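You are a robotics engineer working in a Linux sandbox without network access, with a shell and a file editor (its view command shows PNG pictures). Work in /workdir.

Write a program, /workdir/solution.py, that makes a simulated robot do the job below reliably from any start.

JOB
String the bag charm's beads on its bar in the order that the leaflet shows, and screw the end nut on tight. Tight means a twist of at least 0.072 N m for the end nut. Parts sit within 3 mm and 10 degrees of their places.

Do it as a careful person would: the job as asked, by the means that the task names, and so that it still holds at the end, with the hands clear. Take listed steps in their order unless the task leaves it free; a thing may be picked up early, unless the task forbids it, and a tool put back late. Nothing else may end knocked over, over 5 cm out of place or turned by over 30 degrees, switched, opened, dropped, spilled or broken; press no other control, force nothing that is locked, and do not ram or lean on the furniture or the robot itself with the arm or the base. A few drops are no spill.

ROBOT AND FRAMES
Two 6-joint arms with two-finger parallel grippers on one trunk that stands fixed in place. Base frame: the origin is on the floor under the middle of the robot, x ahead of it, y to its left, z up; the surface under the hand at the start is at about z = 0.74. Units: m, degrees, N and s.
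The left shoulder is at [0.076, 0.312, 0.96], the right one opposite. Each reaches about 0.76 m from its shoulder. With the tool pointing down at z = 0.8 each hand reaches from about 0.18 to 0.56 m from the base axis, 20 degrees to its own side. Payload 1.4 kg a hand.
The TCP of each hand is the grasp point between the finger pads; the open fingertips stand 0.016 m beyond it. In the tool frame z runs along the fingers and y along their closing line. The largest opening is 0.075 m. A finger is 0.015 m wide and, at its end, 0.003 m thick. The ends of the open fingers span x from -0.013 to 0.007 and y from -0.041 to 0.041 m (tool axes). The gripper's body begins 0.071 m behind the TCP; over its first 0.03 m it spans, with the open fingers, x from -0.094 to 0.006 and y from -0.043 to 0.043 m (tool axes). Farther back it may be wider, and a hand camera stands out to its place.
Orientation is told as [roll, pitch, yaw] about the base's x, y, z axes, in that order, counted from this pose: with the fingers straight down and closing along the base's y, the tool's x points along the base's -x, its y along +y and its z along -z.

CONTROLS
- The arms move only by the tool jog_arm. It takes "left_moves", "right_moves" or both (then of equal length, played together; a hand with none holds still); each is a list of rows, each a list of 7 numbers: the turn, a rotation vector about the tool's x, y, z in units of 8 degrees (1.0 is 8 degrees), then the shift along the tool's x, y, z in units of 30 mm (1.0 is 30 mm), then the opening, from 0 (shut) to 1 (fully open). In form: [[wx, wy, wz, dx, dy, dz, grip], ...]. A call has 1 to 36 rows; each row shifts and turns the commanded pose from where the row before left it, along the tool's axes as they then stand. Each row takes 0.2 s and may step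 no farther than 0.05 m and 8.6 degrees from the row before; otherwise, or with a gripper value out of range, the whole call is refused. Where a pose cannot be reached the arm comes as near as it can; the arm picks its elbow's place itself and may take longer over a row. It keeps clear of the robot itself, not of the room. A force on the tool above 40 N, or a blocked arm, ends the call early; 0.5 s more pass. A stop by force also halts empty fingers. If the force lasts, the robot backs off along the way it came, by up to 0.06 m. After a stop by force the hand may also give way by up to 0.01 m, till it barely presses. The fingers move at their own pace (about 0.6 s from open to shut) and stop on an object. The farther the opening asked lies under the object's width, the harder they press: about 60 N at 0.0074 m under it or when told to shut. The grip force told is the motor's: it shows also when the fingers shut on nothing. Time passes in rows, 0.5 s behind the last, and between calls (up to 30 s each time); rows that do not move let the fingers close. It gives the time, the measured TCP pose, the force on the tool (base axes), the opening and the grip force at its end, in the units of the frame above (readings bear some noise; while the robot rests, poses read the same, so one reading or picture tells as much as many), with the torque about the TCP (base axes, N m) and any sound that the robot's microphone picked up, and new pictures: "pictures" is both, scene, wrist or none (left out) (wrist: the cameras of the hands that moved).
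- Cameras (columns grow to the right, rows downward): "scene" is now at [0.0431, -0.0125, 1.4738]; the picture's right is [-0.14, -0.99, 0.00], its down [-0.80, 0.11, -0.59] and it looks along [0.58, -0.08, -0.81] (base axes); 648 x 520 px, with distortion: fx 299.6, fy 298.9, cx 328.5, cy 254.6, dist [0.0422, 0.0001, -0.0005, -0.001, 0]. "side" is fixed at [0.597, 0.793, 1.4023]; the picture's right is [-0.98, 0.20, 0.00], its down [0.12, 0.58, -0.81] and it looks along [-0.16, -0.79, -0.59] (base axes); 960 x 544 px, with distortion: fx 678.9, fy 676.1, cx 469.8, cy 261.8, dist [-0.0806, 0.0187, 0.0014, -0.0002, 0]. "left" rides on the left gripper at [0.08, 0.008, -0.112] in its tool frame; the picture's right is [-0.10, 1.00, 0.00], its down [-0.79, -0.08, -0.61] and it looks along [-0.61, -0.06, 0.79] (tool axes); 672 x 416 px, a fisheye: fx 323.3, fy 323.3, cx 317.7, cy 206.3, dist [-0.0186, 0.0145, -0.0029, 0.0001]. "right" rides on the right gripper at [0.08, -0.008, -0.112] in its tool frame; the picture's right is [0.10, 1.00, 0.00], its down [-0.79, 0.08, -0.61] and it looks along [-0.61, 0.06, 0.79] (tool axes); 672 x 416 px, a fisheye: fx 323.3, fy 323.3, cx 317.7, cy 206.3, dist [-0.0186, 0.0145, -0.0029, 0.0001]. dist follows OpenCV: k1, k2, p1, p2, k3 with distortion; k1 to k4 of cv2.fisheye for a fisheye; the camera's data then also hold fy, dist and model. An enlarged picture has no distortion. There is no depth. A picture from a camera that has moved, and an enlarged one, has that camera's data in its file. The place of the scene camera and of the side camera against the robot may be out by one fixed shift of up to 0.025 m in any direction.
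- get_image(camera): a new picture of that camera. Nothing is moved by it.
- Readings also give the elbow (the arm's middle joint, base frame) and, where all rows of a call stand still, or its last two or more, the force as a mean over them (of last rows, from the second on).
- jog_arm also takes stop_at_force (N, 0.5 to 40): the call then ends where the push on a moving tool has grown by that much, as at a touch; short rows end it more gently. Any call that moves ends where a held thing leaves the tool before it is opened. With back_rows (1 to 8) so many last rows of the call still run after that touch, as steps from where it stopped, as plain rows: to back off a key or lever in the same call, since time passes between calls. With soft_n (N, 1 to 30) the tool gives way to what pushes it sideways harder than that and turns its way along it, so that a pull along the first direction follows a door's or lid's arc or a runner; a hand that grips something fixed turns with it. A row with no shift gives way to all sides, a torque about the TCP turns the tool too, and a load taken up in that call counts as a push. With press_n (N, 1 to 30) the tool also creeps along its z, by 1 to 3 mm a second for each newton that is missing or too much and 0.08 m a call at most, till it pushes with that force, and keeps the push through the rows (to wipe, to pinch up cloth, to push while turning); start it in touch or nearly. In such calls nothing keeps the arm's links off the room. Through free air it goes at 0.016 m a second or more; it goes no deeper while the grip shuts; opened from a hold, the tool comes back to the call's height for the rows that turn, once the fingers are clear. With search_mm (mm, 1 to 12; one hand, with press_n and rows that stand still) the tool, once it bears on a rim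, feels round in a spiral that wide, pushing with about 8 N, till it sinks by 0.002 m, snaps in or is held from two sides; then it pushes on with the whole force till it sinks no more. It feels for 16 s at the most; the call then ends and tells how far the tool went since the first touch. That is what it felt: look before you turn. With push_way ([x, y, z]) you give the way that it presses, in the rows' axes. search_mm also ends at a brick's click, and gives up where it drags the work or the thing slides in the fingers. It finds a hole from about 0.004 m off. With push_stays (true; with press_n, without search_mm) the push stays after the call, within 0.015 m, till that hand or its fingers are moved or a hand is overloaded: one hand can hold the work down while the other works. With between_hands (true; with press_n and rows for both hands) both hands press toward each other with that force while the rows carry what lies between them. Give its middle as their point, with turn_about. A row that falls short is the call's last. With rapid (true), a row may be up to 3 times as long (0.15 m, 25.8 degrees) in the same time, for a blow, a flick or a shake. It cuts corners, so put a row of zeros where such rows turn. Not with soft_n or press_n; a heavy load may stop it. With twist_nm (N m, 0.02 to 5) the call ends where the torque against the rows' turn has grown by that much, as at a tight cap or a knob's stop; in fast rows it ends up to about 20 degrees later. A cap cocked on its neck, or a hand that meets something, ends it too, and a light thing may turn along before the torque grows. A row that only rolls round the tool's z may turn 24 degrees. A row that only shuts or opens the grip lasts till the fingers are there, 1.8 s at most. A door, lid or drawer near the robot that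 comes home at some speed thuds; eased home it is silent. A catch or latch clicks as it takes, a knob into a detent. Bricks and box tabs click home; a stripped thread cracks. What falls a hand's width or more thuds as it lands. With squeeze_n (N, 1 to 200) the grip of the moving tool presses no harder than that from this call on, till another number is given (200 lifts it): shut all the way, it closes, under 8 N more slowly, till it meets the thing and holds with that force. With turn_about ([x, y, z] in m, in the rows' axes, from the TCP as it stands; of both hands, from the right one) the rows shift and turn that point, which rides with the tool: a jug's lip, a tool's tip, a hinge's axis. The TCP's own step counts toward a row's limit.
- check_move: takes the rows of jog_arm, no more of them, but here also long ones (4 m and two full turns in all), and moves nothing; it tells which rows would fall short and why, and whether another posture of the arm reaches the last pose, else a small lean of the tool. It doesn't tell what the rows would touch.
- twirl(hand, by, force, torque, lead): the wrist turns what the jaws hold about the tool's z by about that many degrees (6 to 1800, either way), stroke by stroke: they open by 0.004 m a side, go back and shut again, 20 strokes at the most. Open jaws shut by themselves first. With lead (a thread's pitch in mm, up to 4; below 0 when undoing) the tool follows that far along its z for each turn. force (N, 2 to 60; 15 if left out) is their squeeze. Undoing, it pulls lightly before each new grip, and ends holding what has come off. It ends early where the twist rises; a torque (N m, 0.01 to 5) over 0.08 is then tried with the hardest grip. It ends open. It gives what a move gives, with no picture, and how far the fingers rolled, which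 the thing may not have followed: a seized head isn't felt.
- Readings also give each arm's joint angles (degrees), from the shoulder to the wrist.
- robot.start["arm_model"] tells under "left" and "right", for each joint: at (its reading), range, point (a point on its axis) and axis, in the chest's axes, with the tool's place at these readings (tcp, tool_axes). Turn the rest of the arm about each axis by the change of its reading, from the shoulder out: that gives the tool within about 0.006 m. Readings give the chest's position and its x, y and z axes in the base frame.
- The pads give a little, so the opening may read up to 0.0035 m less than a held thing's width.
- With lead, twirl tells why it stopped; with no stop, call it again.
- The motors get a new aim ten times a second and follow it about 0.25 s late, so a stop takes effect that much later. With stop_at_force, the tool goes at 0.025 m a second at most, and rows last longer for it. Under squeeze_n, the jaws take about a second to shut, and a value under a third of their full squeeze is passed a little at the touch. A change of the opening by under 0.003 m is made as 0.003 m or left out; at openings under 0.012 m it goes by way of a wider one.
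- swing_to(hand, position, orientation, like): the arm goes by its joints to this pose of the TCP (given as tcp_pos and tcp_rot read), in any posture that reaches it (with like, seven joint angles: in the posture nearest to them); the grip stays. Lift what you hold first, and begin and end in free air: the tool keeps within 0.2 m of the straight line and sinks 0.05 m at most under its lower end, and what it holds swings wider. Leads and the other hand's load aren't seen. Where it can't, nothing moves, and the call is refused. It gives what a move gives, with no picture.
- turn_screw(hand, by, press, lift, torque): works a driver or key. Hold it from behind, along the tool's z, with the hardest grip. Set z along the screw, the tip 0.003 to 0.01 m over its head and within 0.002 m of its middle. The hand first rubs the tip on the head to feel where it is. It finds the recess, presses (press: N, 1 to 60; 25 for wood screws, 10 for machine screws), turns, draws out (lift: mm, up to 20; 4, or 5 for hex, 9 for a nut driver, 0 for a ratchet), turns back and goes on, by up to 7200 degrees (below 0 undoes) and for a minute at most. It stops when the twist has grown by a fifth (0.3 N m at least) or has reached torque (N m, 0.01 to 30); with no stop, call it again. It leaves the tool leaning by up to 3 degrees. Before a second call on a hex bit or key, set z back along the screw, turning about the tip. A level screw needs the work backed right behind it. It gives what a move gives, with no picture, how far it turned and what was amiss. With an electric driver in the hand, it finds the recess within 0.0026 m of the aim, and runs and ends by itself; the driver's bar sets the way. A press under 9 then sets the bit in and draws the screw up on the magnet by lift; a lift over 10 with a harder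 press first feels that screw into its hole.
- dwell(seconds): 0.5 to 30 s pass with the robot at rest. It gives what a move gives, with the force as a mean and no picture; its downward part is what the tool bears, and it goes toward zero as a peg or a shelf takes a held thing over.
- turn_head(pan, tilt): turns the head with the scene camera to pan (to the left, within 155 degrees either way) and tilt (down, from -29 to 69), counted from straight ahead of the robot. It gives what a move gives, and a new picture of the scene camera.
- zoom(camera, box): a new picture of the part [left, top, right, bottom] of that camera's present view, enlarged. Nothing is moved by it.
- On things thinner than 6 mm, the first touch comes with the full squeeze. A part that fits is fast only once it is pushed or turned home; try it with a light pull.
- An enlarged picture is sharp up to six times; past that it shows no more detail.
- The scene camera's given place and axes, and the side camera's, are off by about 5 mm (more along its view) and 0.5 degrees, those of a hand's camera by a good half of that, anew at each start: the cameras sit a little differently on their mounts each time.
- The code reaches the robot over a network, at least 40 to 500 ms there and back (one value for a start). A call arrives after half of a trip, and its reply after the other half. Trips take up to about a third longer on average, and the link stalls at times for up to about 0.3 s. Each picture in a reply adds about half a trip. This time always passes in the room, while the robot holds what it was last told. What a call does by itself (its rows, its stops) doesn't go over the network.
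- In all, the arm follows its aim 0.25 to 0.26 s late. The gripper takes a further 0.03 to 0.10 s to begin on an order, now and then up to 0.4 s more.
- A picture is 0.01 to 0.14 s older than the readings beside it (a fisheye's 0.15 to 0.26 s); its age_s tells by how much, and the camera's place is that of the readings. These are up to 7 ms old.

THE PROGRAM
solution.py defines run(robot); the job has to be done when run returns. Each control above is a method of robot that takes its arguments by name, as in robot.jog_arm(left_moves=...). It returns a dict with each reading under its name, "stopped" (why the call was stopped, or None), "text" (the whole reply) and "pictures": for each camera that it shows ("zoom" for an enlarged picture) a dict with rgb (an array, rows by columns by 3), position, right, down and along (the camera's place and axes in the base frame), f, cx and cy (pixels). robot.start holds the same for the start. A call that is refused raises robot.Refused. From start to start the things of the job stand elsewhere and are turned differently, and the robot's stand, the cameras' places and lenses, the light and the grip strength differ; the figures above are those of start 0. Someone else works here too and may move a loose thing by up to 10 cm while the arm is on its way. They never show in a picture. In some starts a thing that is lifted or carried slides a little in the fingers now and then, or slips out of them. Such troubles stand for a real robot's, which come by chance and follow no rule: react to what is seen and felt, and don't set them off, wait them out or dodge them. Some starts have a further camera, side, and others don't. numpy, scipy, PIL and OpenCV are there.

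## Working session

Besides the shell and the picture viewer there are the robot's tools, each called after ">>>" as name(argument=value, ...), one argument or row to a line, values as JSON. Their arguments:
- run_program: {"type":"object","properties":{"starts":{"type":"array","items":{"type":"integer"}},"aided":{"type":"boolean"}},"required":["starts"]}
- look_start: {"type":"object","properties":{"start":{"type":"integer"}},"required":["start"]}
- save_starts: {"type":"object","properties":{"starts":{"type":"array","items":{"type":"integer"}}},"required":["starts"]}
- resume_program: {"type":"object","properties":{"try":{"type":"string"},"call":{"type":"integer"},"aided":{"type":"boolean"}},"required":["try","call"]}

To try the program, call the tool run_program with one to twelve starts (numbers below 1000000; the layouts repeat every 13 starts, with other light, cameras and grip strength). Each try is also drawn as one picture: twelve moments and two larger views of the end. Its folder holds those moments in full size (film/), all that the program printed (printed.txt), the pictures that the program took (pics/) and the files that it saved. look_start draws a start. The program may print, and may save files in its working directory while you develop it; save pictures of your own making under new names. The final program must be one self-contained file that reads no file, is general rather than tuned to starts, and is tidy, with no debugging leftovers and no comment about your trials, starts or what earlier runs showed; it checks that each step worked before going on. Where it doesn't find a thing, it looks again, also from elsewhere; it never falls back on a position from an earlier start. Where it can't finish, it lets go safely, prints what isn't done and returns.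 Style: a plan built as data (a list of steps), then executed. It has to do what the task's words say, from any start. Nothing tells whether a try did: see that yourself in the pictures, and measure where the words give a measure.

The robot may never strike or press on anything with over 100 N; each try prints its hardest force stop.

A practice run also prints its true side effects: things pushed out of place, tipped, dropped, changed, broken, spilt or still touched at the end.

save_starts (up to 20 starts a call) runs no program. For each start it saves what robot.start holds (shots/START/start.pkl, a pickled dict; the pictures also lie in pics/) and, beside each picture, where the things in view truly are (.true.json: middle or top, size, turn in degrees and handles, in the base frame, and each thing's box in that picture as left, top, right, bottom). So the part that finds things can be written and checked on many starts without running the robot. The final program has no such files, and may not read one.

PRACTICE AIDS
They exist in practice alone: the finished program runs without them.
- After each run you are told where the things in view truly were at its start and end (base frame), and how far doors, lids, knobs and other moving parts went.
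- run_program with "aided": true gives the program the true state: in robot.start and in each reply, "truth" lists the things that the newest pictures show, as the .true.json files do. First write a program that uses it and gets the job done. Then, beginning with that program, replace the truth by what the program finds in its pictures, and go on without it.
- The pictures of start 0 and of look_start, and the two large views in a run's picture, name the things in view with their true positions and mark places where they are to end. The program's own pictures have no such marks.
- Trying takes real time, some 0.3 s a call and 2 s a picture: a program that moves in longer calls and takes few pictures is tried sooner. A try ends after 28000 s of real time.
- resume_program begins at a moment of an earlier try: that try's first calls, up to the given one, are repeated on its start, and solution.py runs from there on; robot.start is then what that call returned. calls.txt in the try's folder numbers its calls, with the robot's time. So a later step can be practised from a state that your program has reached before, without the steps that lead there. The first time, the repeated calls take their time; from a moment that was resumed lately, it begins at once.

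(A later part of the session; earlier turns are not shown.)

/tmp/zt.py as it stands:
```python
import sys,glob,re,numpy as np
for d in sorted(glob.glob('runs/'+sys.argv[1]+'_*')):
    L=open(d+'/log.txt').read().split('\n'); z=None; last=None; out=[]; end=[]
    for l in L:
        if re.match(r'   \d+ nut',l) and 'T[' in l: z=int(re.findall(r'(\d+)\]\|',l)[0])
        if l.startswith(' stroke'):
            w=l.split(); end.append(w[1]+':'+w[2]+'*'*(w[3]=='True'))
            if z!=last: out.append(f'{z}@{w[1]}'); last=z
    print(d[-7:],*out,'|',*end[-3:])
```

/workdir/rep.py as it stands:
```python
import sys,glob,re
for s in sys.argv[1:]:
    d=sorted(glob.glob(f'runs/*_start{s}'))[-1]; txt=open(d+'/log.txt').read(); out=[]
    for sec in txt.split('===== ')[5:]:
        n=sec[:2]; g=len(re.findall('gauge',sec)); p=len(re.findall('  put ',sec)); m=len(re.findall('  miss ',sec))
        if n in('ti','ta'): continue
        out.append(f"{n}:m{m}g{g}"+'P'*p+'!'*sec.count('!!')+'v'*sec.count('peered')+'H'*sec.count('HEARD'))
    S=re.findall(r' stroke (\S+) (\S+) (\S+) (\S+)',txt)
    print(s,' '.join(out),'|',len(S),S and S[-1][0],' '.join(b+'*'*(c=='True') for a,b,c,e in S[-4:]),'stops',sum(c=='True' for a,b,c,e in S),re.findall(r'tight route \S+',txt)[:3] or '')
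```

>>> run_program(
  starts=[4,10,26,27,28,29,31,32,33,34,35,37],
  aided=true,
)

```text
start 4: the program ran to its end; ended at 1565 s after 837 calls; force stops 0; side effects: none; picture: runs/024_start4/film.png
truly, at the start (base frame, m): gold spacer bead middle [0.597, 0.261, 0.747], turned -171.0 degrees; teal round bead middle [0.626, -0.115, 0.749], turned 118.0 degrees; white hexagon bead middle [0.503, 0.051, 0.759], turned 29.0 degrees; pink melon bead middle [0.525, 0.341, 0.762], turned -32.0 degrees; yellow cube bead middle [0.59, 0.327, 0.76], turned -180.0 degrees; purple round bead middle [0.584, 0.414, 0.76], turned -174.0 degrees; black spacer bead middle [0.471, -0.031, 0.745], turned 2.0 degrees; end nut middle [0.468, -0.097, 0.748], turned 150.0 degrees; bead board middle [0.535, 0.338, 0.749], turned -82.0 degrees; green hexagon bead middle [0.514, 0.285, 0.759], turned -82.0 degrees
truly, at the end (base frame, m): gold spacer bead middle [0.55, 0.155, 0.781], turned 141.0 degrees; teal round bead middle [0.55, 0.155, 0.794], turned 120.0 degrees; white hexagon bead middle [0.55, 0.155, 0.81], turned -42.0 degrees; pink melon bead middle [0.55, 0.155, 0.828], turned -111.0 degrees; yellow cube bead middle [0.55, 0.155, 0.847], turned 49.0 degrees; purple round bead middle [0.55, 0.155, 0.863], turned 4.0 degrees; black spacer bead middle [0.549, 0.155, 0.877], turned 9.0 degrees; end nut middle [0.55, 0.155, 0.89], turned -102.0 degrees; bead board middle [0.534, 0.338, 0.749], turned -83.0 degrees; green hexagon bead middle [0.513, 0.285, 0.759], turned -82.0 degrees; bead board middle [0.54, -0.015, 0.749], turned -90.0 degrees
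The charm is finished.

start 10: the program ran to its end; ended at 1390 s after 830 calls; force stops 0; side effects: none; picture: runs/024_start10/film.png
truly, at the start (base frame, m): gold spacer bead middle [0.568, 0.232, 0.757], turned 132.0 degrees; teal round bead middle [0.503, -0.102, 0.76], turned 97.0 degrees; white hexagon bead middle [0.486, -0.209, 0.747], turned -43.0 degrees; pink melon bead middle [0.57, 0.144, 0.762], turned -39.0 degrees; yellow cube bead middle [0.553, 0.195, 0.76], turned -90.0 degrees; purple round bead middle [0.635, 0.286, 0.749], turned -121.0 degrees; black spacer bead middle [0.502, -0.025, 0.745], turned -92.0 degrees; end nut middle [0.561, -0.243, 0.748], turned 175.0 degrees
truly, at the end (base frame, m): gold spacer bead middle [0.55, 0.055, 0.781], turned 61.0 degrees; teal round bead middle [0.549, 0.055, 0.794], turned 47.0 degrees; white hexagon bead middle [0.55, 0.055, 0.81], turned -81.0 degrees; pink melon bead middle [0.55, 0.055, 0.828], turned -106.0 degrees; yellow cube bead middle [0.549, 0.054, 0.847], turned -129.0 degrees; purple round bead middle [0.55, 0.055, 0.863], turned 168.0 degrees; black spacer bead middle [0.55, 0.055, 0.877], turned -117.0 degrees; end nut middle [0.55, 0.055, 0.89], turned -122.0 degrees; bead board middle [0.54, -0.115, 0.749], turned -90.0 degrees; bead board middle [0.525, 0.221, 0.749], turned -90.0 degrees; green hexagon bead middle [0.497, 0.171, 0.759], turned -90.0 degrees
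The charm is finished.

start 26: the program ran to its end; ended at 1512 s after 977 calls; force stops 0; side effects: none; picture: runs/024_start26/film.png
truly, at the start (base frame, m): gold spacer bead middle [0.56, 0.209, 0.757], turned -131.0 degrees; teal round bead middle [0.568, -0.191, 0.76], turned 21.0 degrees; white hexagon bead middle [0.528, -0.19, 0.759], turned -69.0 degrees; pink melon bead middle [0.551, 0.113, 0.762], turned 86.0 degrees; yellow cube bead middle [0.581, 0.294, 0.748], turned 105.0 degrees; purple round bead middle [0.484, 0.22, 0.76], turned 172.0 degrees; black spacer bead middle [0.471, -0.129, 0.745], turned -89.0 degrees; end nut middle [0.482, -0.178, 0.76], turned -145.0 degrees
truly, at the end (base frame, m): gold spacer bead middle [0.55, 0.005, 0.781], turned -150.0 degrees; teal round bead middle [0.55, 0.005, 0.794], turned 41.0 degrees; white hexagon bead middle [0.55, 0.005, 0.81], turned -72.0 degrees; pink melon bead middle [0.55, 0.005, 0.828], turned 35.0 degrees; yellow cube bead middle [0.551, 0.005, 0.847], turned 66.0 degrees; purple round bead middle [0.55, 0.005, 0.863], turned 98.0 degrees; black spacer bead middle [0.55, 0.005, 0.877], turned -178.0 degrees; end nut middle [0.55, 0.005, 0.89], turned -33.0 degrees; bead board middle [0.54, -0.167, 0.749], turned -91.0 degrees; bead board middle [0.54, 0.175, 0.749], turned -90.0 degrees; green hexagon bead middle [0.512, 0.125, 0.759], turned -90.0 degrees
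Trying to string the gold spacer bead: the gold spacer bead is not where it was seen.
Trying to string the white hexagon bead: the cameras do not agree on where the white hexagon bead is.
The charm is finished.

start 27: the program ran to its end; ended at 1550 s after 906 calls; force stops 0; side effects: none; picture: runs/024_start27/film.png
truly, at the start (base frame, m): gold spacer bead middle [0.542, 0.15, 0.757], turned 75.0 degrees; teal round bead middle [0.624, -0.177, 0.749], turned -33.0 degrees; white hexagon bead middle [0.592, -0.086, 0.749], turned 101.0 degrees; pink melon bead middle [0.525, 0.25, 0.762], turned 155.0 degrees; yellow cube bead middle [0.474, 0.27, 0.76], turned 86.0 degrees; purple round bead middle [0.577, 0.136, 0.76], turned -70.0 degrees; black spacer bead middle [0.469, -0.185, 0.747], turned 91.0 degrees; end nut middle [0.487, -0.021, 0.748], turned -117.0 degrees; bead board middle [0.529, -0.143, 0.749], turned -80.0 degrees; red round bead middle [0.553, -0.114, 0.76], turned -80.0 degrees; charm bar middle [0.55, 0.055, 0.819], turned -90.0 degrees; beading block middle [0.55, 0.055, 0.756], turned -90.0 degrees; green hexagon bead middle [0.498, 0.154, 0.759], turned -90.0 degrees
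truly, at the end (base frame, m): gold spacer bead middle [0.549, 0.055, 0.781], turned 31.0 degrees; teal round bead middle [0.55, 0.055, 0.794], turned 44.0 degrees; white hexagon bead middle [0.55, 0.055, 0.81], turned 26.0 degrees; pink melon bead middle [0.55, 0.055, 0.828], turned 87.0 degrees; yellow cube bead middle [0.55, 0.054, 0.847], turned 58.0 degrees; purple round bead middle [0.55, 0.055, 0.863], turned 162.0 degrees; black spacer bead middle [0.55, 0.055, 0.877], turned 66.0 degrees; end nut middle [0.55, 0.055, 0.89], turned -67.0 degrees; bead board middle [0.529, -0.143, 0.749], turned -80.0 degrees; bead board middle [0.526, 0.203, 0.749], turned -90.0 degrees; red round bead middle [0.552, -0.114, 0.76], turned -80.0 degrees; green hexagon bead middle [0.498, 0.153, 0.759], turned -90.0 degrees
Trying to start the end nut: the right arm stopped in row 25 (right hand): the held thing left the tool.
Trying to start the end nut: no hand can take the end nut where it lies.
The charm is finished.

start 28: the program ran to its end; ended at 1283 s after 727 calls; force stops 0; side effects: none; picture: runs/024_start28/film.png
truly, at the start (base frame, m): gold spacer bead middle [0.552, 0.285, 0.757], turned 126.0 degrees; teal round bead middle [0.427, 0.01, 0.748], turned 35.0 degrees; white hexagon bead middle [0.556, -0.174, 0.747], turned -42.0 degrees; pink melon bead middle [0.583, 0.327, 0.762], turned 2.0 degrees; yellow cube bead middle [0.555, 0.222, 0.76], turned 40.0 degrees; purple round bead middle [0.468, 0.225, 0.748], turned -147.0 degrees; black spacer bead middle [0.511, 0.042, 0.745], turned 87.0 degrees; end nut middle [0.643, -0.067, 0.748], turned -97.0 degrees; green hexagon bead middle [0.511, 0.227, 0.759], turned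 -93.0 degrees; charm bar middle [0.55, 0.105, 0.819], turned -90.0 degrees; bead board middle [0.542, 0.275, 0.749], turned -93.0 degrees; beading block middle [0.55, 0.105, 0.756], turned -90.0 degrees; bead board middle [0.54, -0.065, 0.749], turned -90.0 degrees; red round bead middle [0.568, -0.04, 0.76], turned -90.0 degrees
truly, at the end (base frame, m): gold spacer bead middle [0.55, 0.106, 0.781], turned 30.0 degrees; teal round bead middle [0.55, 0.105, 0.794], turned -34.0 degrees; white hexagon bead middle [0.55, 0.105, 0.81], turned -50.0 degrees; pink melon bead middle [0.55, 0.105, 0.828], turned -100.0 degrees; yellow cube bead middle [0.55, 0.105, 0.847], turned -39.0 degrees; purple round bead middle [0.55, 0.106, 0.863], turned 85.0 degrees; black spacer bead middle [0.55, 0.105, 0.877], turned 144.0 degrees; end nut middle [0.55, 0.105, 0.89], turned -172.0 degrees; bead board middle [0.54, -0.065, 0.749], turned -90.0 degrees; bead board middle [0.542, 0.275, 0.749], turned -93.0 degrees; green hexagon bead middle [0.511, 0.227, 0.759], turned -93.0 degrees
Trying to string the teal round bead: the teal round bead is not where it was seen.
The charm is finished.

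start 29: the program ran to its end; ended at 1238 s after 805 calls; force stops 0; side effects: none; picture: runs/024_start29/film.png
truly, at the start (base frame, m): gold spacer bead middle [0.524, 0.202, 0.757], turned 150.0 degrees; teal round bead middle [0.526, -0.25, 0.76], turned -66.0 degrees; white hexagon bead middle [0.49, -0.125, 0.747], turned -81.0 degrees; pink melon bead middle [0.544, 0.153, 0.762], turned -90.0 degrees; yellow cube bead middle [0.485, 0.2, 0.76], turned 99.0 degrees; purple round bead middle [0.643, 0.211, 0.748], turned -105.0 degrees; black spacer bead middle [0.589, -0.234, 0.757], turned -15.0 degrees; end nut middle [0.52, -0.29, 0.76], turned 160.0 degrees; bead board middle [0.54, -0.215, 0.749], turned -90.0 degrees
truly, at the end (base frame, m): gold spacer bead middle [0.55, -0.045, 0.781], turned 141.0 degrees; teal round bead middle [0.55, -0.044, 0.794], turned -49.0 degrees; white hexagon bead middle [0.55, -0.044, 0.81], turned -91.0 degrees; pink melon bead middle [0.55, -0.044, 0.828], turned -149.0 degrees; yellow cube bead middle [0.551, -0.044, 0.847], turned 77.0 degrees; purple round bead middle [0.55, -0.045, 0.863], turned 166.0 degrees; black spacer bead middle [0.55, -0.044, 0.877], turned 76.0 degrees; end nut middle [0.55, -0.045, 0.89], turned -52.0 degrees; bead board middle [0.516, 0.127, 0.749], turned -89.0 degrees; green hexagon bead middle [0.489, 0.077, 0.759], turned -89.0 degrees; bead board middle [0.543, -0.215, 0.749], turned -92.0 degrees
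The charm is finished.

start 31: the program ran to its end; ended at 1627 s after 797 calls; force stops 0; side effects: none; picture: runs/024_start31/film.png
truly, at the start (base frame, m): gold spacer bead middle [0.485, 0.196, 0.757], turned 14.0 degrees; teal round bead middle [0.49, -0.222, 0.76], turned -9.0 degrees; white hexagon bead middle [0.505, -0.076, 0.759], turned 61.0 degrees; pink melon bead middle [0.592, 0.187, 0.762], turned -70.0 degrees; yellow cube bead middle [0.567, 0.28, 0.748], turned -1.0 degrees; purple round bead middle [0.415, 0.145, 0.749], turned 25.0 degrees; black spacer bead middle [0.482, -0.171, 0.757], turned -174.0 degrees; end nut middle [0.597, -0.247, 0.749], turned -107.0 degrees
truly, at the end (base frame, m): gold spacer bead middle [0.55, 0.005, 0.781], turned -62.0 degrees; teal round bead middle [0.55, 0.005, 0.794], turned -8.0 degrees; white hexagon bead middle [0.55, 0.005, 0.81], turned 33.0 degrees; pink melon bead middle [0.55, 0.005, 0.828], turned -133.0 degrees; yellow cube bead middle [0.55, 0.006, 0.847], turned 162.0 degrees; purple round bead middle [0.55, 0.005, 0.863], turned 0.0 degrees; black spacer bead middle [0.55, 0.005, 0.877], turned 154.0 degrees; end nut middle [0.55, 0.005, 0.89], turned 74.0 degrees; bead board middle [0.544, -0.152, 0.749], turned -101.0 degrees; bead board middle [0.541, 0.176, 0.749], turned -90.0 degrees; green hexagon bead middle [0.513, 0.126, 0.759], turned -90.0 degrees
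The charm is finished.

start 32: the program ran to its end; ended at 1372 s after 816 calls; force stops 0; side effects: none; picture: runs/024_start32/film.png
truly, at the start (base frame, m): gold spacer bead middle [0.531, 0.233, 0.757], turned -130.0 degrees; teal round bead middle [0.523, -0.306, 0.749], turned 95.0 degrees; white hexagon bead middle [0.489, -0.186, 0.759], turned 80.0 degrees; pink melon bead middle [0.523, 0.164, 0.762], turned 73.0 degrees; yellow cube bead middle [0.467, 0.085, 0.748], turned -102.0 degrees; purple round bead middle [0.617, 0.305, 0.749], turned 48.0 degrees; black spacer bead middle [0.498, -0.087, 0.757], turned -7.0 degrees; end nut middle [0.579, -0.09, 0.76], turned 115.0 degrees
truly, at the end (base frame, m): gold spacer bead middle [0.55, 0.005, 0.781], turned -165.0 degrees; teal round bead middle [0.55, 0.005, 0.794], turned -98.0 degrees; white hexagon bead middle [0.551, 0.005, 0.81], turned 50.0 degrees; pink melon bead middle [0.551, 0.005, 0.828], turned 41.0 degrees; yellow cube bead middle [0.551, 0.004, 0.847], turned -125.0 degrees; purple round bead middle [0.55, 0.005, 0.863], turned -23.0 degrees; black spacer bead middle [0.55, 0.005, 0.877], turned 114.0 degrees; end nut middle [0.55, 0.005, 0.89], turned -116.0 degrees; bead board middle [0.531, -0.167, 0.749], turned -92.0 degrees; bead board middle [0.538, 0.171, 0.749], turned -91.0 degrees
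Trying to string the white hexagon bead: the white hexagon bead is not where it was seen.
The charm is finished.

start 33: the program ran to its end; ended at 1612 s after 813 calls; force stops 0; side effects: none; picture: runs/024_start33/film.png
truly, at the start (base frame, m): gold spacer bead middle [0.609, 0.068, 0.747], turned -166.0 degrees; teal round bead middle [0.495, -0.255, 0.76], turned 89.0 degrees; white hexagon bead middle [0.443, -0.155, 0.75], turned -117.0 degrees; pink melon bead middle [0.514, 0.199, 0.762], turned 20.0 degrees; yellow cube bead middle [0.548, 0.128, 0.76], turned -67.0 degrees; purple round bead middle [0.422, 0.184, 0.749], turned 68.0 degrees; black spacer bead middle [0.526, -0.173, 0.757], turned 176.0 degrees; end nut middle [0.496, -0.216, 0.76], turned -7.0 degrees; green hexagon bead middle [0.512, 0.075, 0.759], turned -90.0 degrees; bead board middle [0.54, 0.125, 0.749], turned -90.0 degrees; bead board middle [0.531, -0.239, 0.749], turned -95.0 degrees; charm bar middle [0.55, -0.045, 0.819], turned -90.0 degrees; red round bead middle [0.561, -0.216, 0.76], turned -95.0 degrees; beading block middle [0.55, -0.045, 0.756], turned -90.0 degrees
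truly, at the end (base frame, m): gold spacer bead middle [0.55, -0.045, 0.781], turned 133.0 degrees; teal round bead middle [0.55, -0.045, 0.794], turned 86.0 degrees; white hexagon bead middle [0.55, -0.044, 0.81], turned -174.0 degrees; pink melon bead middle [0.551, -0.045, 0.828], turned -29.0 degrees; yellow cube bead middle [0.55, -0.044, 0.847], turned -148.0 degrees; purple round bead middle [0.551, -0.044, 0.863], turned -104.0 degrees; black spacer bead middle [0.55, -0.045, 0.877], turned 67.0 degrees; end nut middle [0.55, -0.045, 0.89], turned 66.0 degrees; bead board middle [0.531, -0.239, 0.749], turned -95.0 degrees; bead board middle [0.538, 0.125, 0.749], turned -91.0 degrees; red round bead middle [0.561, -0.216, 0.76], turned -95.0 degrees; green hexagon bead middle [0.509, 0.076, 0.759], turned -91.0 degrees
Trying to string the gold spacer bead: the gold spacer bead is not where it was seen.
The charm is finished.

start 34: the program ran to its end; ended at 1413 s after 823 calls; force stops 0; side effects: none; picture: runs/024_start34/film.png
truly, at the start (base frame, m): gold spacer bead middle [0.458, 0.173, 0.745], turned -71.0 degrees; teal round bead middle [0.492, -0.092, 0.76], turned -34.0 degrees; white hexagon bead middle [0.634, -0.19, 0.747], turned -59.0 degrees; pink melon bead middle [0.57, 0.182, 0.762], turned -90.0 degrees; yellow cube bead middle [0.458, 0.099, 0.748], turned 106.0 degrees; purple round bead middle [0.609, 0.263, 0.749], turned -77.0 degrees; black spacer bead middle [0.539, -0.255, 0.745], turned -58.0 degrees; end nut middle [0.531, -0.087, 0.76], turned -15.0 degrees; bead board middle [0.54, -0.165, 0.749], turned -90.0 degrees; charm bar middle [0.55, 0.005, 0.819], turned -90.0 degrees;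 red round bead middle [0.568, -0.14, 0.76], turned -90.0 degrees; beading block middle [0.55, 0.005, 0.756], turned -90.0 degrees; green hexagon bead middle [0.514, 0.108, 0.759], turned -90.0 degrees; bead board middle [0.542, 0.157, 0.749], turned -90.0 degrees
truly, at the end (base frame, m): gold spacer bead middle [0.55, 0.005, 0.781], turned -137.0 degrees; teal round bead middle [0.551, 0.005, 0.794], turned -66.0 degrees; white hexagon bead middle [0.55, 0.005, 0.81], turned -69.0 degrees; pink melon bead middle [0.55, 0.005, 0.828], turned -151.0 degrees; yellow cube bead middle [0.549, 0.005, 0.847], turned -39.0 degrees; purple round bead middle [0.551, 0.005, 0.863], turned 131.0 degrees; black spacer bead middle [0.55, 0.006, 0.877], turned 67.0 degrees; end nut middle [0.55, 0.005, 0.89], turned 78.0 degrees; bead board middle [0.542, -0.164, 0.749], turned -91.0 degrees; bead board middle [0.541, 0.157, 0.749], turned -90.0 degrees; green hexagon bead middle [0.513, 0.107, 0.759], turned -90.0 degrees
Trying to string the gold spacer bead: the gold spacer bead is not where it was seen.
The charm is finished.

start 35: the program ran to its end; ended at 2304 s after 1106 calls; force stops 0; side effects: none; picture: runs/024_start35/film.png
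truly, at the start (base frame, m): gold spacer bead middle [0.547, 0.186, 0.757], turned 6.0 degrees; teal round bead middle [0.556, -0.075, 0.748], turned 15.0 degrees; white hexagon bead middle [0.522, -0.242, 0.759], turned 18.0 degrees; pink melon bead middle [0.588, 0.113, 0.762], turned 179.0 degrees; yellow cube bead middle [0.578, 0.236, 0.76], turned 48.0 degrees; purple round bead middle [0.501, 0.246, 0.76], turned -15.0 degrees; black spacer bead middle [0.449, -0.16, 0.745], turned -90.0 degrees; end nut middle [0.571, -0.233, 0.76], turned 78.0 degrees; bead board middle [0.54, -0.165, 0.749], turned -90.0 degrees; charm bar middle [0.55, 0.005, 0.819], turned -90.0 degrees; red round bead middle [0.568, -0.14, 0.76], turned -90.0 degrees; beading block middle [0.55, 0.005, 0.756], turned -90.0 degrees; green hexagon bead middle [0.513, 0.116, 0.759], turned -95.0 degrees
truly, at the end (base frame, m): gold spacer bead middle [0.55, 0.005, 0.781], turned -28.0 degrees; teal round bead middle [0.55, 0.005, 0.794], turned 23.0 degrees; white hexagon bead middle [0.55, 0.005, 0.81], turned 45.0 degrees; pink melon bead middle [0.55, 0.006, 0.828], turned 136.0 degrees; yellow cube bead middle [0.55, 0.006, 0.847], turned 1.0 degrees; purple round bead middle [0.551, 0.005, 0.863], turned -92.0 degrees; black spacer bead middle [0.55, 0.006, 0.877], turned 66.0 degrees; end nut middle [0.55, 0.005, 0.89], turned -136.0 degrees; bead board middle [0.54, -0.165, 0.749], turned -90.0 degrees; green hexagon bead middle [0.513, 0.116, 0.759], turned -95.0 degrees; bead board middle [0.545, 0.164, 0.749], turned -95.0 degrees
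Trying to string the teal round bead: the right arm fell short by 60 mm.
Trying to string the teal round bead: the right arm fell short by 37 mm.
Trying to string the pink melon bead: the left arm fell short by 37 mm.
Trying to string the yellow cube bead: the hand's camera does not show the bar's tip.
Trying to string the black spacer bead: the hand's camera does not show the bar's tip.
Trying to string the black spacer bead: the hand's camera does not show the bar's tip.
The charm is finished.

start 37: the program ran to its end; ended at 1215 s after 741 calls; force stops 0; side effects: none; picture: runs/024_start37/film.png
truly, at the start (base frame, m): gold spacer bead middle [0.469, 0.26, 0.747], turned -96.0 degrees; teal round bead middle [0.508, -0.137, 0.76], turned -87.0 degrees; white hexagon bead middle [0.59, 0.014, 0.759], turned -170.0 degrees; pink melon bead middle [0.563, 0.358, 0.762], turned 47.0 degrees; yellow cube bead middle [0.567, 0.295, 0.76], turned 17.0 degrees; purple round bead middle [0.571, 0.179, 0.749], turned -146.0 degrees; black spacer bead middle [0.514, -0.08, 0.757], turned -79.0 degrees; end nut middle [0.53, -0.025, 0.76], turned 39.0 degrees; green hexagon bead middle [0.511, 0.242, 0.759], turned -94.0 degrees; bead board middle [0.543, 0.29, 0.749], turned -94.0 degrees; charm bar middle [0.55, 0.105, 0.819], turned -90.0 degrees; beading block middle [0.55, 0.105, 0.756], turned -90.0 degrees
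truly, at the end (base frame, m): gold spacer bead middle [0.55, 0.106, 0.781], turned -145.0 degrees; teal round bead middle [0.55, 0.106, 0.794], turned -92.0 degrees; white hexagon bead middle [0.55, 0.105, 0.81], turned 123.0 degrees; pink melon bead middle [0.55, 0.105, 0.828], turned -30.0 degrees; yellow cube bead middle [0.55, 0.105, 0.847], turned -136.0 degrees; purple round bead middle [0.55, 0.106, 0.863], turned 96.0 degrees; black spacer bead middle [0.551, 0.105, 0.877], turned 147.0 degrees; end nut middle [0.55, 0.105, 0.89], turned 168.0 degrees; green hexagon bead middle [0.511, 0.242, 0.759], turned -94.0 degrees; bead board middle [0.543, 0.29, 0.749], turned -94.0 degrees; bead board middle [0.54, -0.065, 0.749], turned -90.0 degrees
The charm is finished.
```

```bash
cd /workdir && python rep.py 4 10 26 27 28 29 31 32 33 34 35 37; grep -H -E '^!-|regroup|HEARD' runs/024_*/log.txt | sed 's/runs.024_start//; s/.log.txt//' | cut -c1-110 | grep -v thud; grep -h -c DOUBT runs/024_*/log.txt | tr '\n' ' '; grep -h 'gauge' runs/024_*/log.txt | grep -o ' d-\?[0-9.]*' | tr -d ' d' | sort -n | awk '{a[NR]=$1} END{print "\ndiscord",a[1],a[int(NR*.02)],a[int(NR*.1)],a[int(NR*.5)],a[int(NR*.9)],a[int(NR*.98)],a[NR]}'; python /tmp/zt.py 024
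```

```text
4 go:m4g6PP te:m4g5PPv wh:m1g10 pi:m1g4 ye:m1g5 pu:m1g9 bl:m1g7 nu:m3g3P | 36 7.05 0.11 -0.06* 0.14 0.2 stops 3 
10 go:m1g5H te:m1g7 wh:m2g7 pi:m1g8 ye:m1g7 pu:m4g5PP bl:m1g6 nu:m3g6PP | 43 7.29 0.02 -0.01* 0.3 0.27 stops 6 
26 go:m1g5!H te:m1g16 wh:m2g11P! pi:m1g6 ye:m1g5 pu:m2g10 bl:m1g4 nu:m2g5 | 49 7.26 0.07 -0.04* 0.27 0.16 stops 5 
27 go:m1g8H te:m2g7P wh:m5g4PP pi:m1g4 ye:m1g5 pu:m1g7 bl:m2g5P nu:m5g4PPP!! | 43 7.37 0.14 -0.05* 0.17 0.18 stops 6 
28 go:m1g4H te:m1g5!H wh:m2g6P pi:m1g5 ye:m2g5 pu:m1g7 bl:m1g7v nu:m2g3P | 36 7.02 0.07 -0.01* 0.24 0.27 stops 3 
29 go:m1g10H te:m1g5 wh:m1g7 pi:m1g9 ye:m1g6 pu:m1g5 bl:m1g9 nu:m2g6 | 41 7.29 0.16 -0.03* 0.17 0.18 stops 5 
31 go:m1g4 te:m1g6H wh:m1g4 pi:m1g4 ye:m2g4P pu:m2g4P bl:m1g6 nu:m1g9 | 38 7.07 0.05 -0.03* 0.26 0.3 stops 2 
32 go:m1g6H te:m4g6PPP wh:m1g10! pi:m1g6 ye:m2g4 pu:m2g4P bl:m1g4 nu:m1g4 | 42 7.18 0.11 0.02* 0.23 0.28 stops 5 
33 go:m3g5P! te:m1g5 wh:m2g6P pi:m1g7 ye:m1g5 pu:m2g7P bl:m2g10 nu:m1g4 | 37 7.32 0.12 -0.02* 0.36 0.3 stops 3 
34 go:m1g6!H te:m1g6 wh:m1g4 pi:m1g5 ye:m2g4P pu:m3g6PP bl:m1g7 nu:m1g3 | 48 7.35 0.09 -0.05* 0.3 0.34 stops 7 
35 go:m1g6 te:m2g7P!! wh:m1g5 pi:m1g6! ye:m3g7P! pu:m1g7 bl:m3g26PP!!v nu:m1g5 | 45 7.28 0.05 -0.05* 0.15 0.18 stops 7 
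37 go:m2g7PH te:m1g12 wh:m1g8 pi:m1g5 ye:m1g5 pu:m3g9P bl:m1g4 nu:m1g3 | 39 7.19 0.06 -0.07* 0.24 0.25 stops 4 ['tight route -3.32']
26:regroup [-0.7  0.   0. ] 2 2
26:!- the cameras do not agree on where the teal round bead is
26:!- the cameras do not agree on where the white hexagon bead is
26:!- the cameras do not agree on where the white hexagon bead is
26:regroup [1.4 1.2 0. ] 2 2
27:regroup [-1.   0.2  0. ] 2 2
27:regroup [0.  0.4 0. ] 2 2
28:regroup [ 1.3 -1.5 -0. ] 2 2
29:!- the hand's camera does not show the bar's tip
29:!- the hand's camera does not show the bar's tip
31:!- the cameras do not agree on where the end nut is
32:regroup [-1.9 -1.4  0. ] 2 2
33:regroup [-1.8 -1.3  0. ] 2 2
33:!- the hand's camera does not show the bar's tip
34:regroup [-0.5  2.9  0. ] 2 2
35:!- the other hand's camera does not show the right fingers
35:!- the right arm fell short by 60 mm
35:regroup [ 2.6 -1.5  0. ] 2 2
35:regroup [-0.5  0.5  0. ] 2 2
35:regroup [-0.6 -1.1  0. ] 2 2
35:regroup [ 0.3 -0.2  0. ] 2 2
35:!- the other hand's camera does not show the right fingers
35:!- the hand's camera does not show the bar's tip
35:regroup [ 2.9 -1.4  0. ] 2 2
35:!- the cameras do not agree on where the black spacer bead is
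35:!- the hand's camera does not show the bar's tip
35:regroup [-0.5  0.5  0. ] 2 2
1 9 0 0 0 3 0 1 0 4 0 0 
discord -4.4 -1.7 -1.0 0.1 0.9 4.9 10.4
start10 894@0.25 893@1.24 892@2.84 891@4.21 890@5.57 | 7.12:-0.01* 7.21:0.3 7.29:0.27
start26 894@0.19 893@1.31 892@2.86 891@4.24 890@5.79 | 7.09:-0.04* 7.17:0.27 7.26:0.16
start27 894@0.25 893@1.47 892@2.84 891@4.2 890@5.79 | 7.21:-0.05* 7.29:0.17 7.37:0.18
start28 894@0.25 893@1.47 892@2.84 891@4.2 890@5.8 | 6.86:-0.01* 6.94:0.24 7.02:0.27
start29 894@0.25 893@1.47 892@2.84 891@4.2 890@5.8 | 7.12:-0.03* 7.21:0.17 7.29:0.18
start31 894@0.22 893@1.31 892@2.91 891@4.31 890@5.71 | 6.9:-0.03* 6.98:0.26 7.07:0.3
start32 894@0.22 893@1.31 892@2.71 891@4.31 890@5.71 | 7.02:0.02* 7.1:0.23 7.18:0.28
start33 894@0.25 893@1.47 892@2.84 891@4.21 890@5.8 | 7.16:-0.02* 7.24:0.36 7.32:0.3
start34 894@0.22 893@1.31 892@2.91 891@4.31 890@5.71 | 7.18:-0.05* 7.27:0.3 7.35:0.34
start35 894@0.25 893@1.24 892@2.84 891@4.2 890@5.57 | 7.12:-0.05* 7.2:0.15 7.28:0.18
start37 894@0.25 893@1.24 892@2.84 891@4.21 890@5.57 | 7.03:-0.07* 7.11:0.24 7.19:0.25
_start4 894@0.25 893@1.24 892@2.84 891@4.21 890@5.57 | 6.88:-0.06* 6.97:0.14 7.05:0.2
```

```bash
cd /workdir && for s in 4 10 26 27 31 33 34; do echo "-- $s"; grep ' stroke' runs/024_start$s/log.txt | awk '{a[NR]=$2":"$3($4=="True"?"*":"")"("substr($(NF-1),2)"|"substr($NF,2)")"} END{printf "%s %s %s %s %s %s ..\n",a[2],a[3],a[4],a[5],a[6],a[7]; for(i=NR-15;i<=NR;i++) printf "%s ",a[i]; print ""}'; done
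```

```text
-- 4
0.48:0.03(14.9|4.0) 0.71:0.03(14.6|3.9) 0.93:0.03(14.5|3.8) 1.02:0.02(14.6|3.7) 1.24:0.04(14.9|3.5) 1.47:0.03(14.7|3.4) ..
4.66:0.04(14.6|1.2) 4.89:0(14.6|1.1) 5.12:0.07(14.7|0.9) 5.34:0.01(14.9|0.7) 5.57:0.05(14.9|0.6) 5.8:-0.01(14.7|0.5) 6.03:0.05(14.4|0.6) 6.26:0.12(14.9|0.7) 6.38:0.01*(14.9|0.6) 6.47:0.07(14.9|0.3) 6.69:0.05(14.7|0.4) 6.74:0.02*(14.6|0.6) 6.83:0.11(14.9|0.5) 6.88:-0.06*(14.5|1.1) 6.97:0.14(14.7|1.1) 7.05:0.2(14.9|1.1) 
-- 10
0.48:0.04(14.8|3.9) 0.71:0.04(14.8|3.8) 0.93:0.05(14.8|3.6) 1.02:0.03(14.8|3.6) 1.24:-0.04(14.4|3.5) 1.47:0.04(14.6|3.2) ..
6.13:-0.2*(14.8|0.4) 6.22:0.03(14.8|0.4) 6.3:-0.03*(14.6|0.3) 6.39:0.05(15.0|0.3) 6.61:0.06(14.8|0.4) 6.64:-0.11*(14.4|0.4) 6.73:0.06(14.6|0.4) 6.73:-0.19*(14.8|0.5) 6.82:0.21(14.4|0.4) 6.9:0.12(14.8|0.4) 6.92:-0.18*(14.4|0.4) 7.01:0.35(14.6|0.4) 7.09:0.02(14.8|0.4) 7.12:-0.01*(14.6|0.4) 7.21:0.3(15.0|0.4) 7.29:0.27(14.8|0.4) 
-- 26
0.37:0(14.6|4.1) 0.54:0.05(14.9|4.8) 0.71:0.02(15.2|3.9) 0.88:0.07(14.6|4.6) 0.97:0.02(14.9|3.7) 1.14:0.07(14.6|3.6) ..
5.79:-0.01(14.9|1.1) 5.96:0.03(14.6|0.4) 6.13:0.04(14.9|1.0) 6.16:0*(14.9|1.0) 6.25:0.05(14.6|1.1) 6.26:-0.08*(14.9|1.1) 6.34:0.07(14.9|1.1) 6.42:0.01*(14.3|1.0) 6.51:0.02(14.9|1.1) 6.59:-0.03*(14.6|1.1) 6.67:0.09(14.9|1.1) 6.84:0.04(14.6|1.1) 7.02:0.07(14.9|0.9) 7.09:-0.04*(14.9|1.2) 7.17:0.27(14.6|1.1) 7.26:0.16(14.6|1.1) 
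-- 27
0.48:0.03(14.7|4.3) 0.71:0.02(15.0|3.8) 0.93:0.03(15.0|3.6) 1.02:0.07(15.0|3.7) 1.24:0.03(14.7|3.7) 1.47:0.04(15.0|3.2) ..
6.25:0.06(14.7|0.7) 6.48:0.09(14.7|0.5) 6.56:-0.04*(15.0|0.6) 6.64:0.08(14.7|0.8) 6.68:-0.03*(14.7|0.8) 6.77:0.04(14.7|0.9) 6.81:-0.05*(14.7|1.1) 6.9:0.18(15.0|1.1) 6.98:0.08(14.7|1.1) 7.02:-0.04*(14.7|1.0) 7.1:0.15(15.0|1.0) 7.11:-0.02*(14.7|0.8) 7.2:0.14(15.0|0.7) 7.21:-0.05*(14.7|0.8) 7.29:0.17(15.0|0.7) 7.37:0.18(15.0|0.7) 
-- 31
0.42:0.04(14.6|4.4) 0.62:0.05(15.0|4.2) 0.82:0.05(14.6|3.7) 0.91:0(15.0|3.5) 1.11:0.04(14.7|3.5) 1.31:0.05(14.6|3.4) ..
4.51:0.02(14.6|1.9) 4.71:0.06(14.9|1.6) 4.91:0.05(14.6|0.7) 5.11:0.01(14.9|1.0) 5.31:0.04(14.7|1.5) 5.51:0.07(14.6|1.1) 5.71:0.02(14.9|0.4) 5.91:-0.01(14.7|0.7) 6.11:0.09(14.9|1.1) 6.31:0.06(14.7|0.8) 6.44:-0.11*(14.7|0.8) 6.52:0.08(14.7|0.9) 6.72:0.05(14.7|1.1) 6.9:-0.03*(14.7|1.3) 6.98:0.26(14.7|1.1) 7.07:0.3(14.7|1.1) 
-- 33
0.48:0.04(14.9|4.6) 0.71:0.04(14.9|4.8) 0.93:0.01(14.3|4.2) 1.02:0.07(14.6|4.7) 1.24:0.05(14.9|4.5) 1.47:0.05(14.6|3.9) ..
4.89:0.05(14.6|1.3) 5.12:0.06(14.6|1.1) 5.35:0.03(14.9|1.6) 5.57:0.03(14.9|0.8) 5.8:0.05(14.9|1.2) 6.03:0.01(14.3|0.8) 6.26:0.07(14.6|0.7) 6.48:0.06(14.9|0.7) 6.71:0.13(14.6|0.8) 6.88:-0.1*(14.9|0.7) 6.96:0.12(14.9|0.7) 7.03:0.02*(14.6|1.1) 7.11:0.12(14.9|1.1) 7.16:-0.02*(14.3|1.1) 7.24:0.36(14.6|0.7) 7.32:0.3(14.6|1.1) 
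-- 34
0.42:0(14.3|4.5) 0.62:0.06(15.2|4.3) 0.82:0.03(14.6|4.2) 0.91:0.03(14.9|4.2) 1.11:0.02(14.9|3.9) 1.31:0.03(14.6|3.9) ..
6.51:0.1(14.6|0.8) 6.58:-0.02*(14.9|0.7) 6.66:0.09(14.9|0.8) 6.68:-0.08*(14.9|0.8) 6.76:0.08(14.9|0.5) 6.76:-0.1*(14.6|0.5) 6.85:0.06(14.9|0.5) 6.89:0*(14.9|0.6) 6.98:0.06(14.9|0.6) 6.99:-0.05*(14.6|0.4) 7.07:0.08(14.6|0.6) 7.08:-0.18*(14.9|0.6) 7.16:0.09(14.9|0.7) 7.18:-0.05*(14.6|0.7) 7.27:0.3(14.9|0.8) 7.35:0.34(14.9|0.6) 
```

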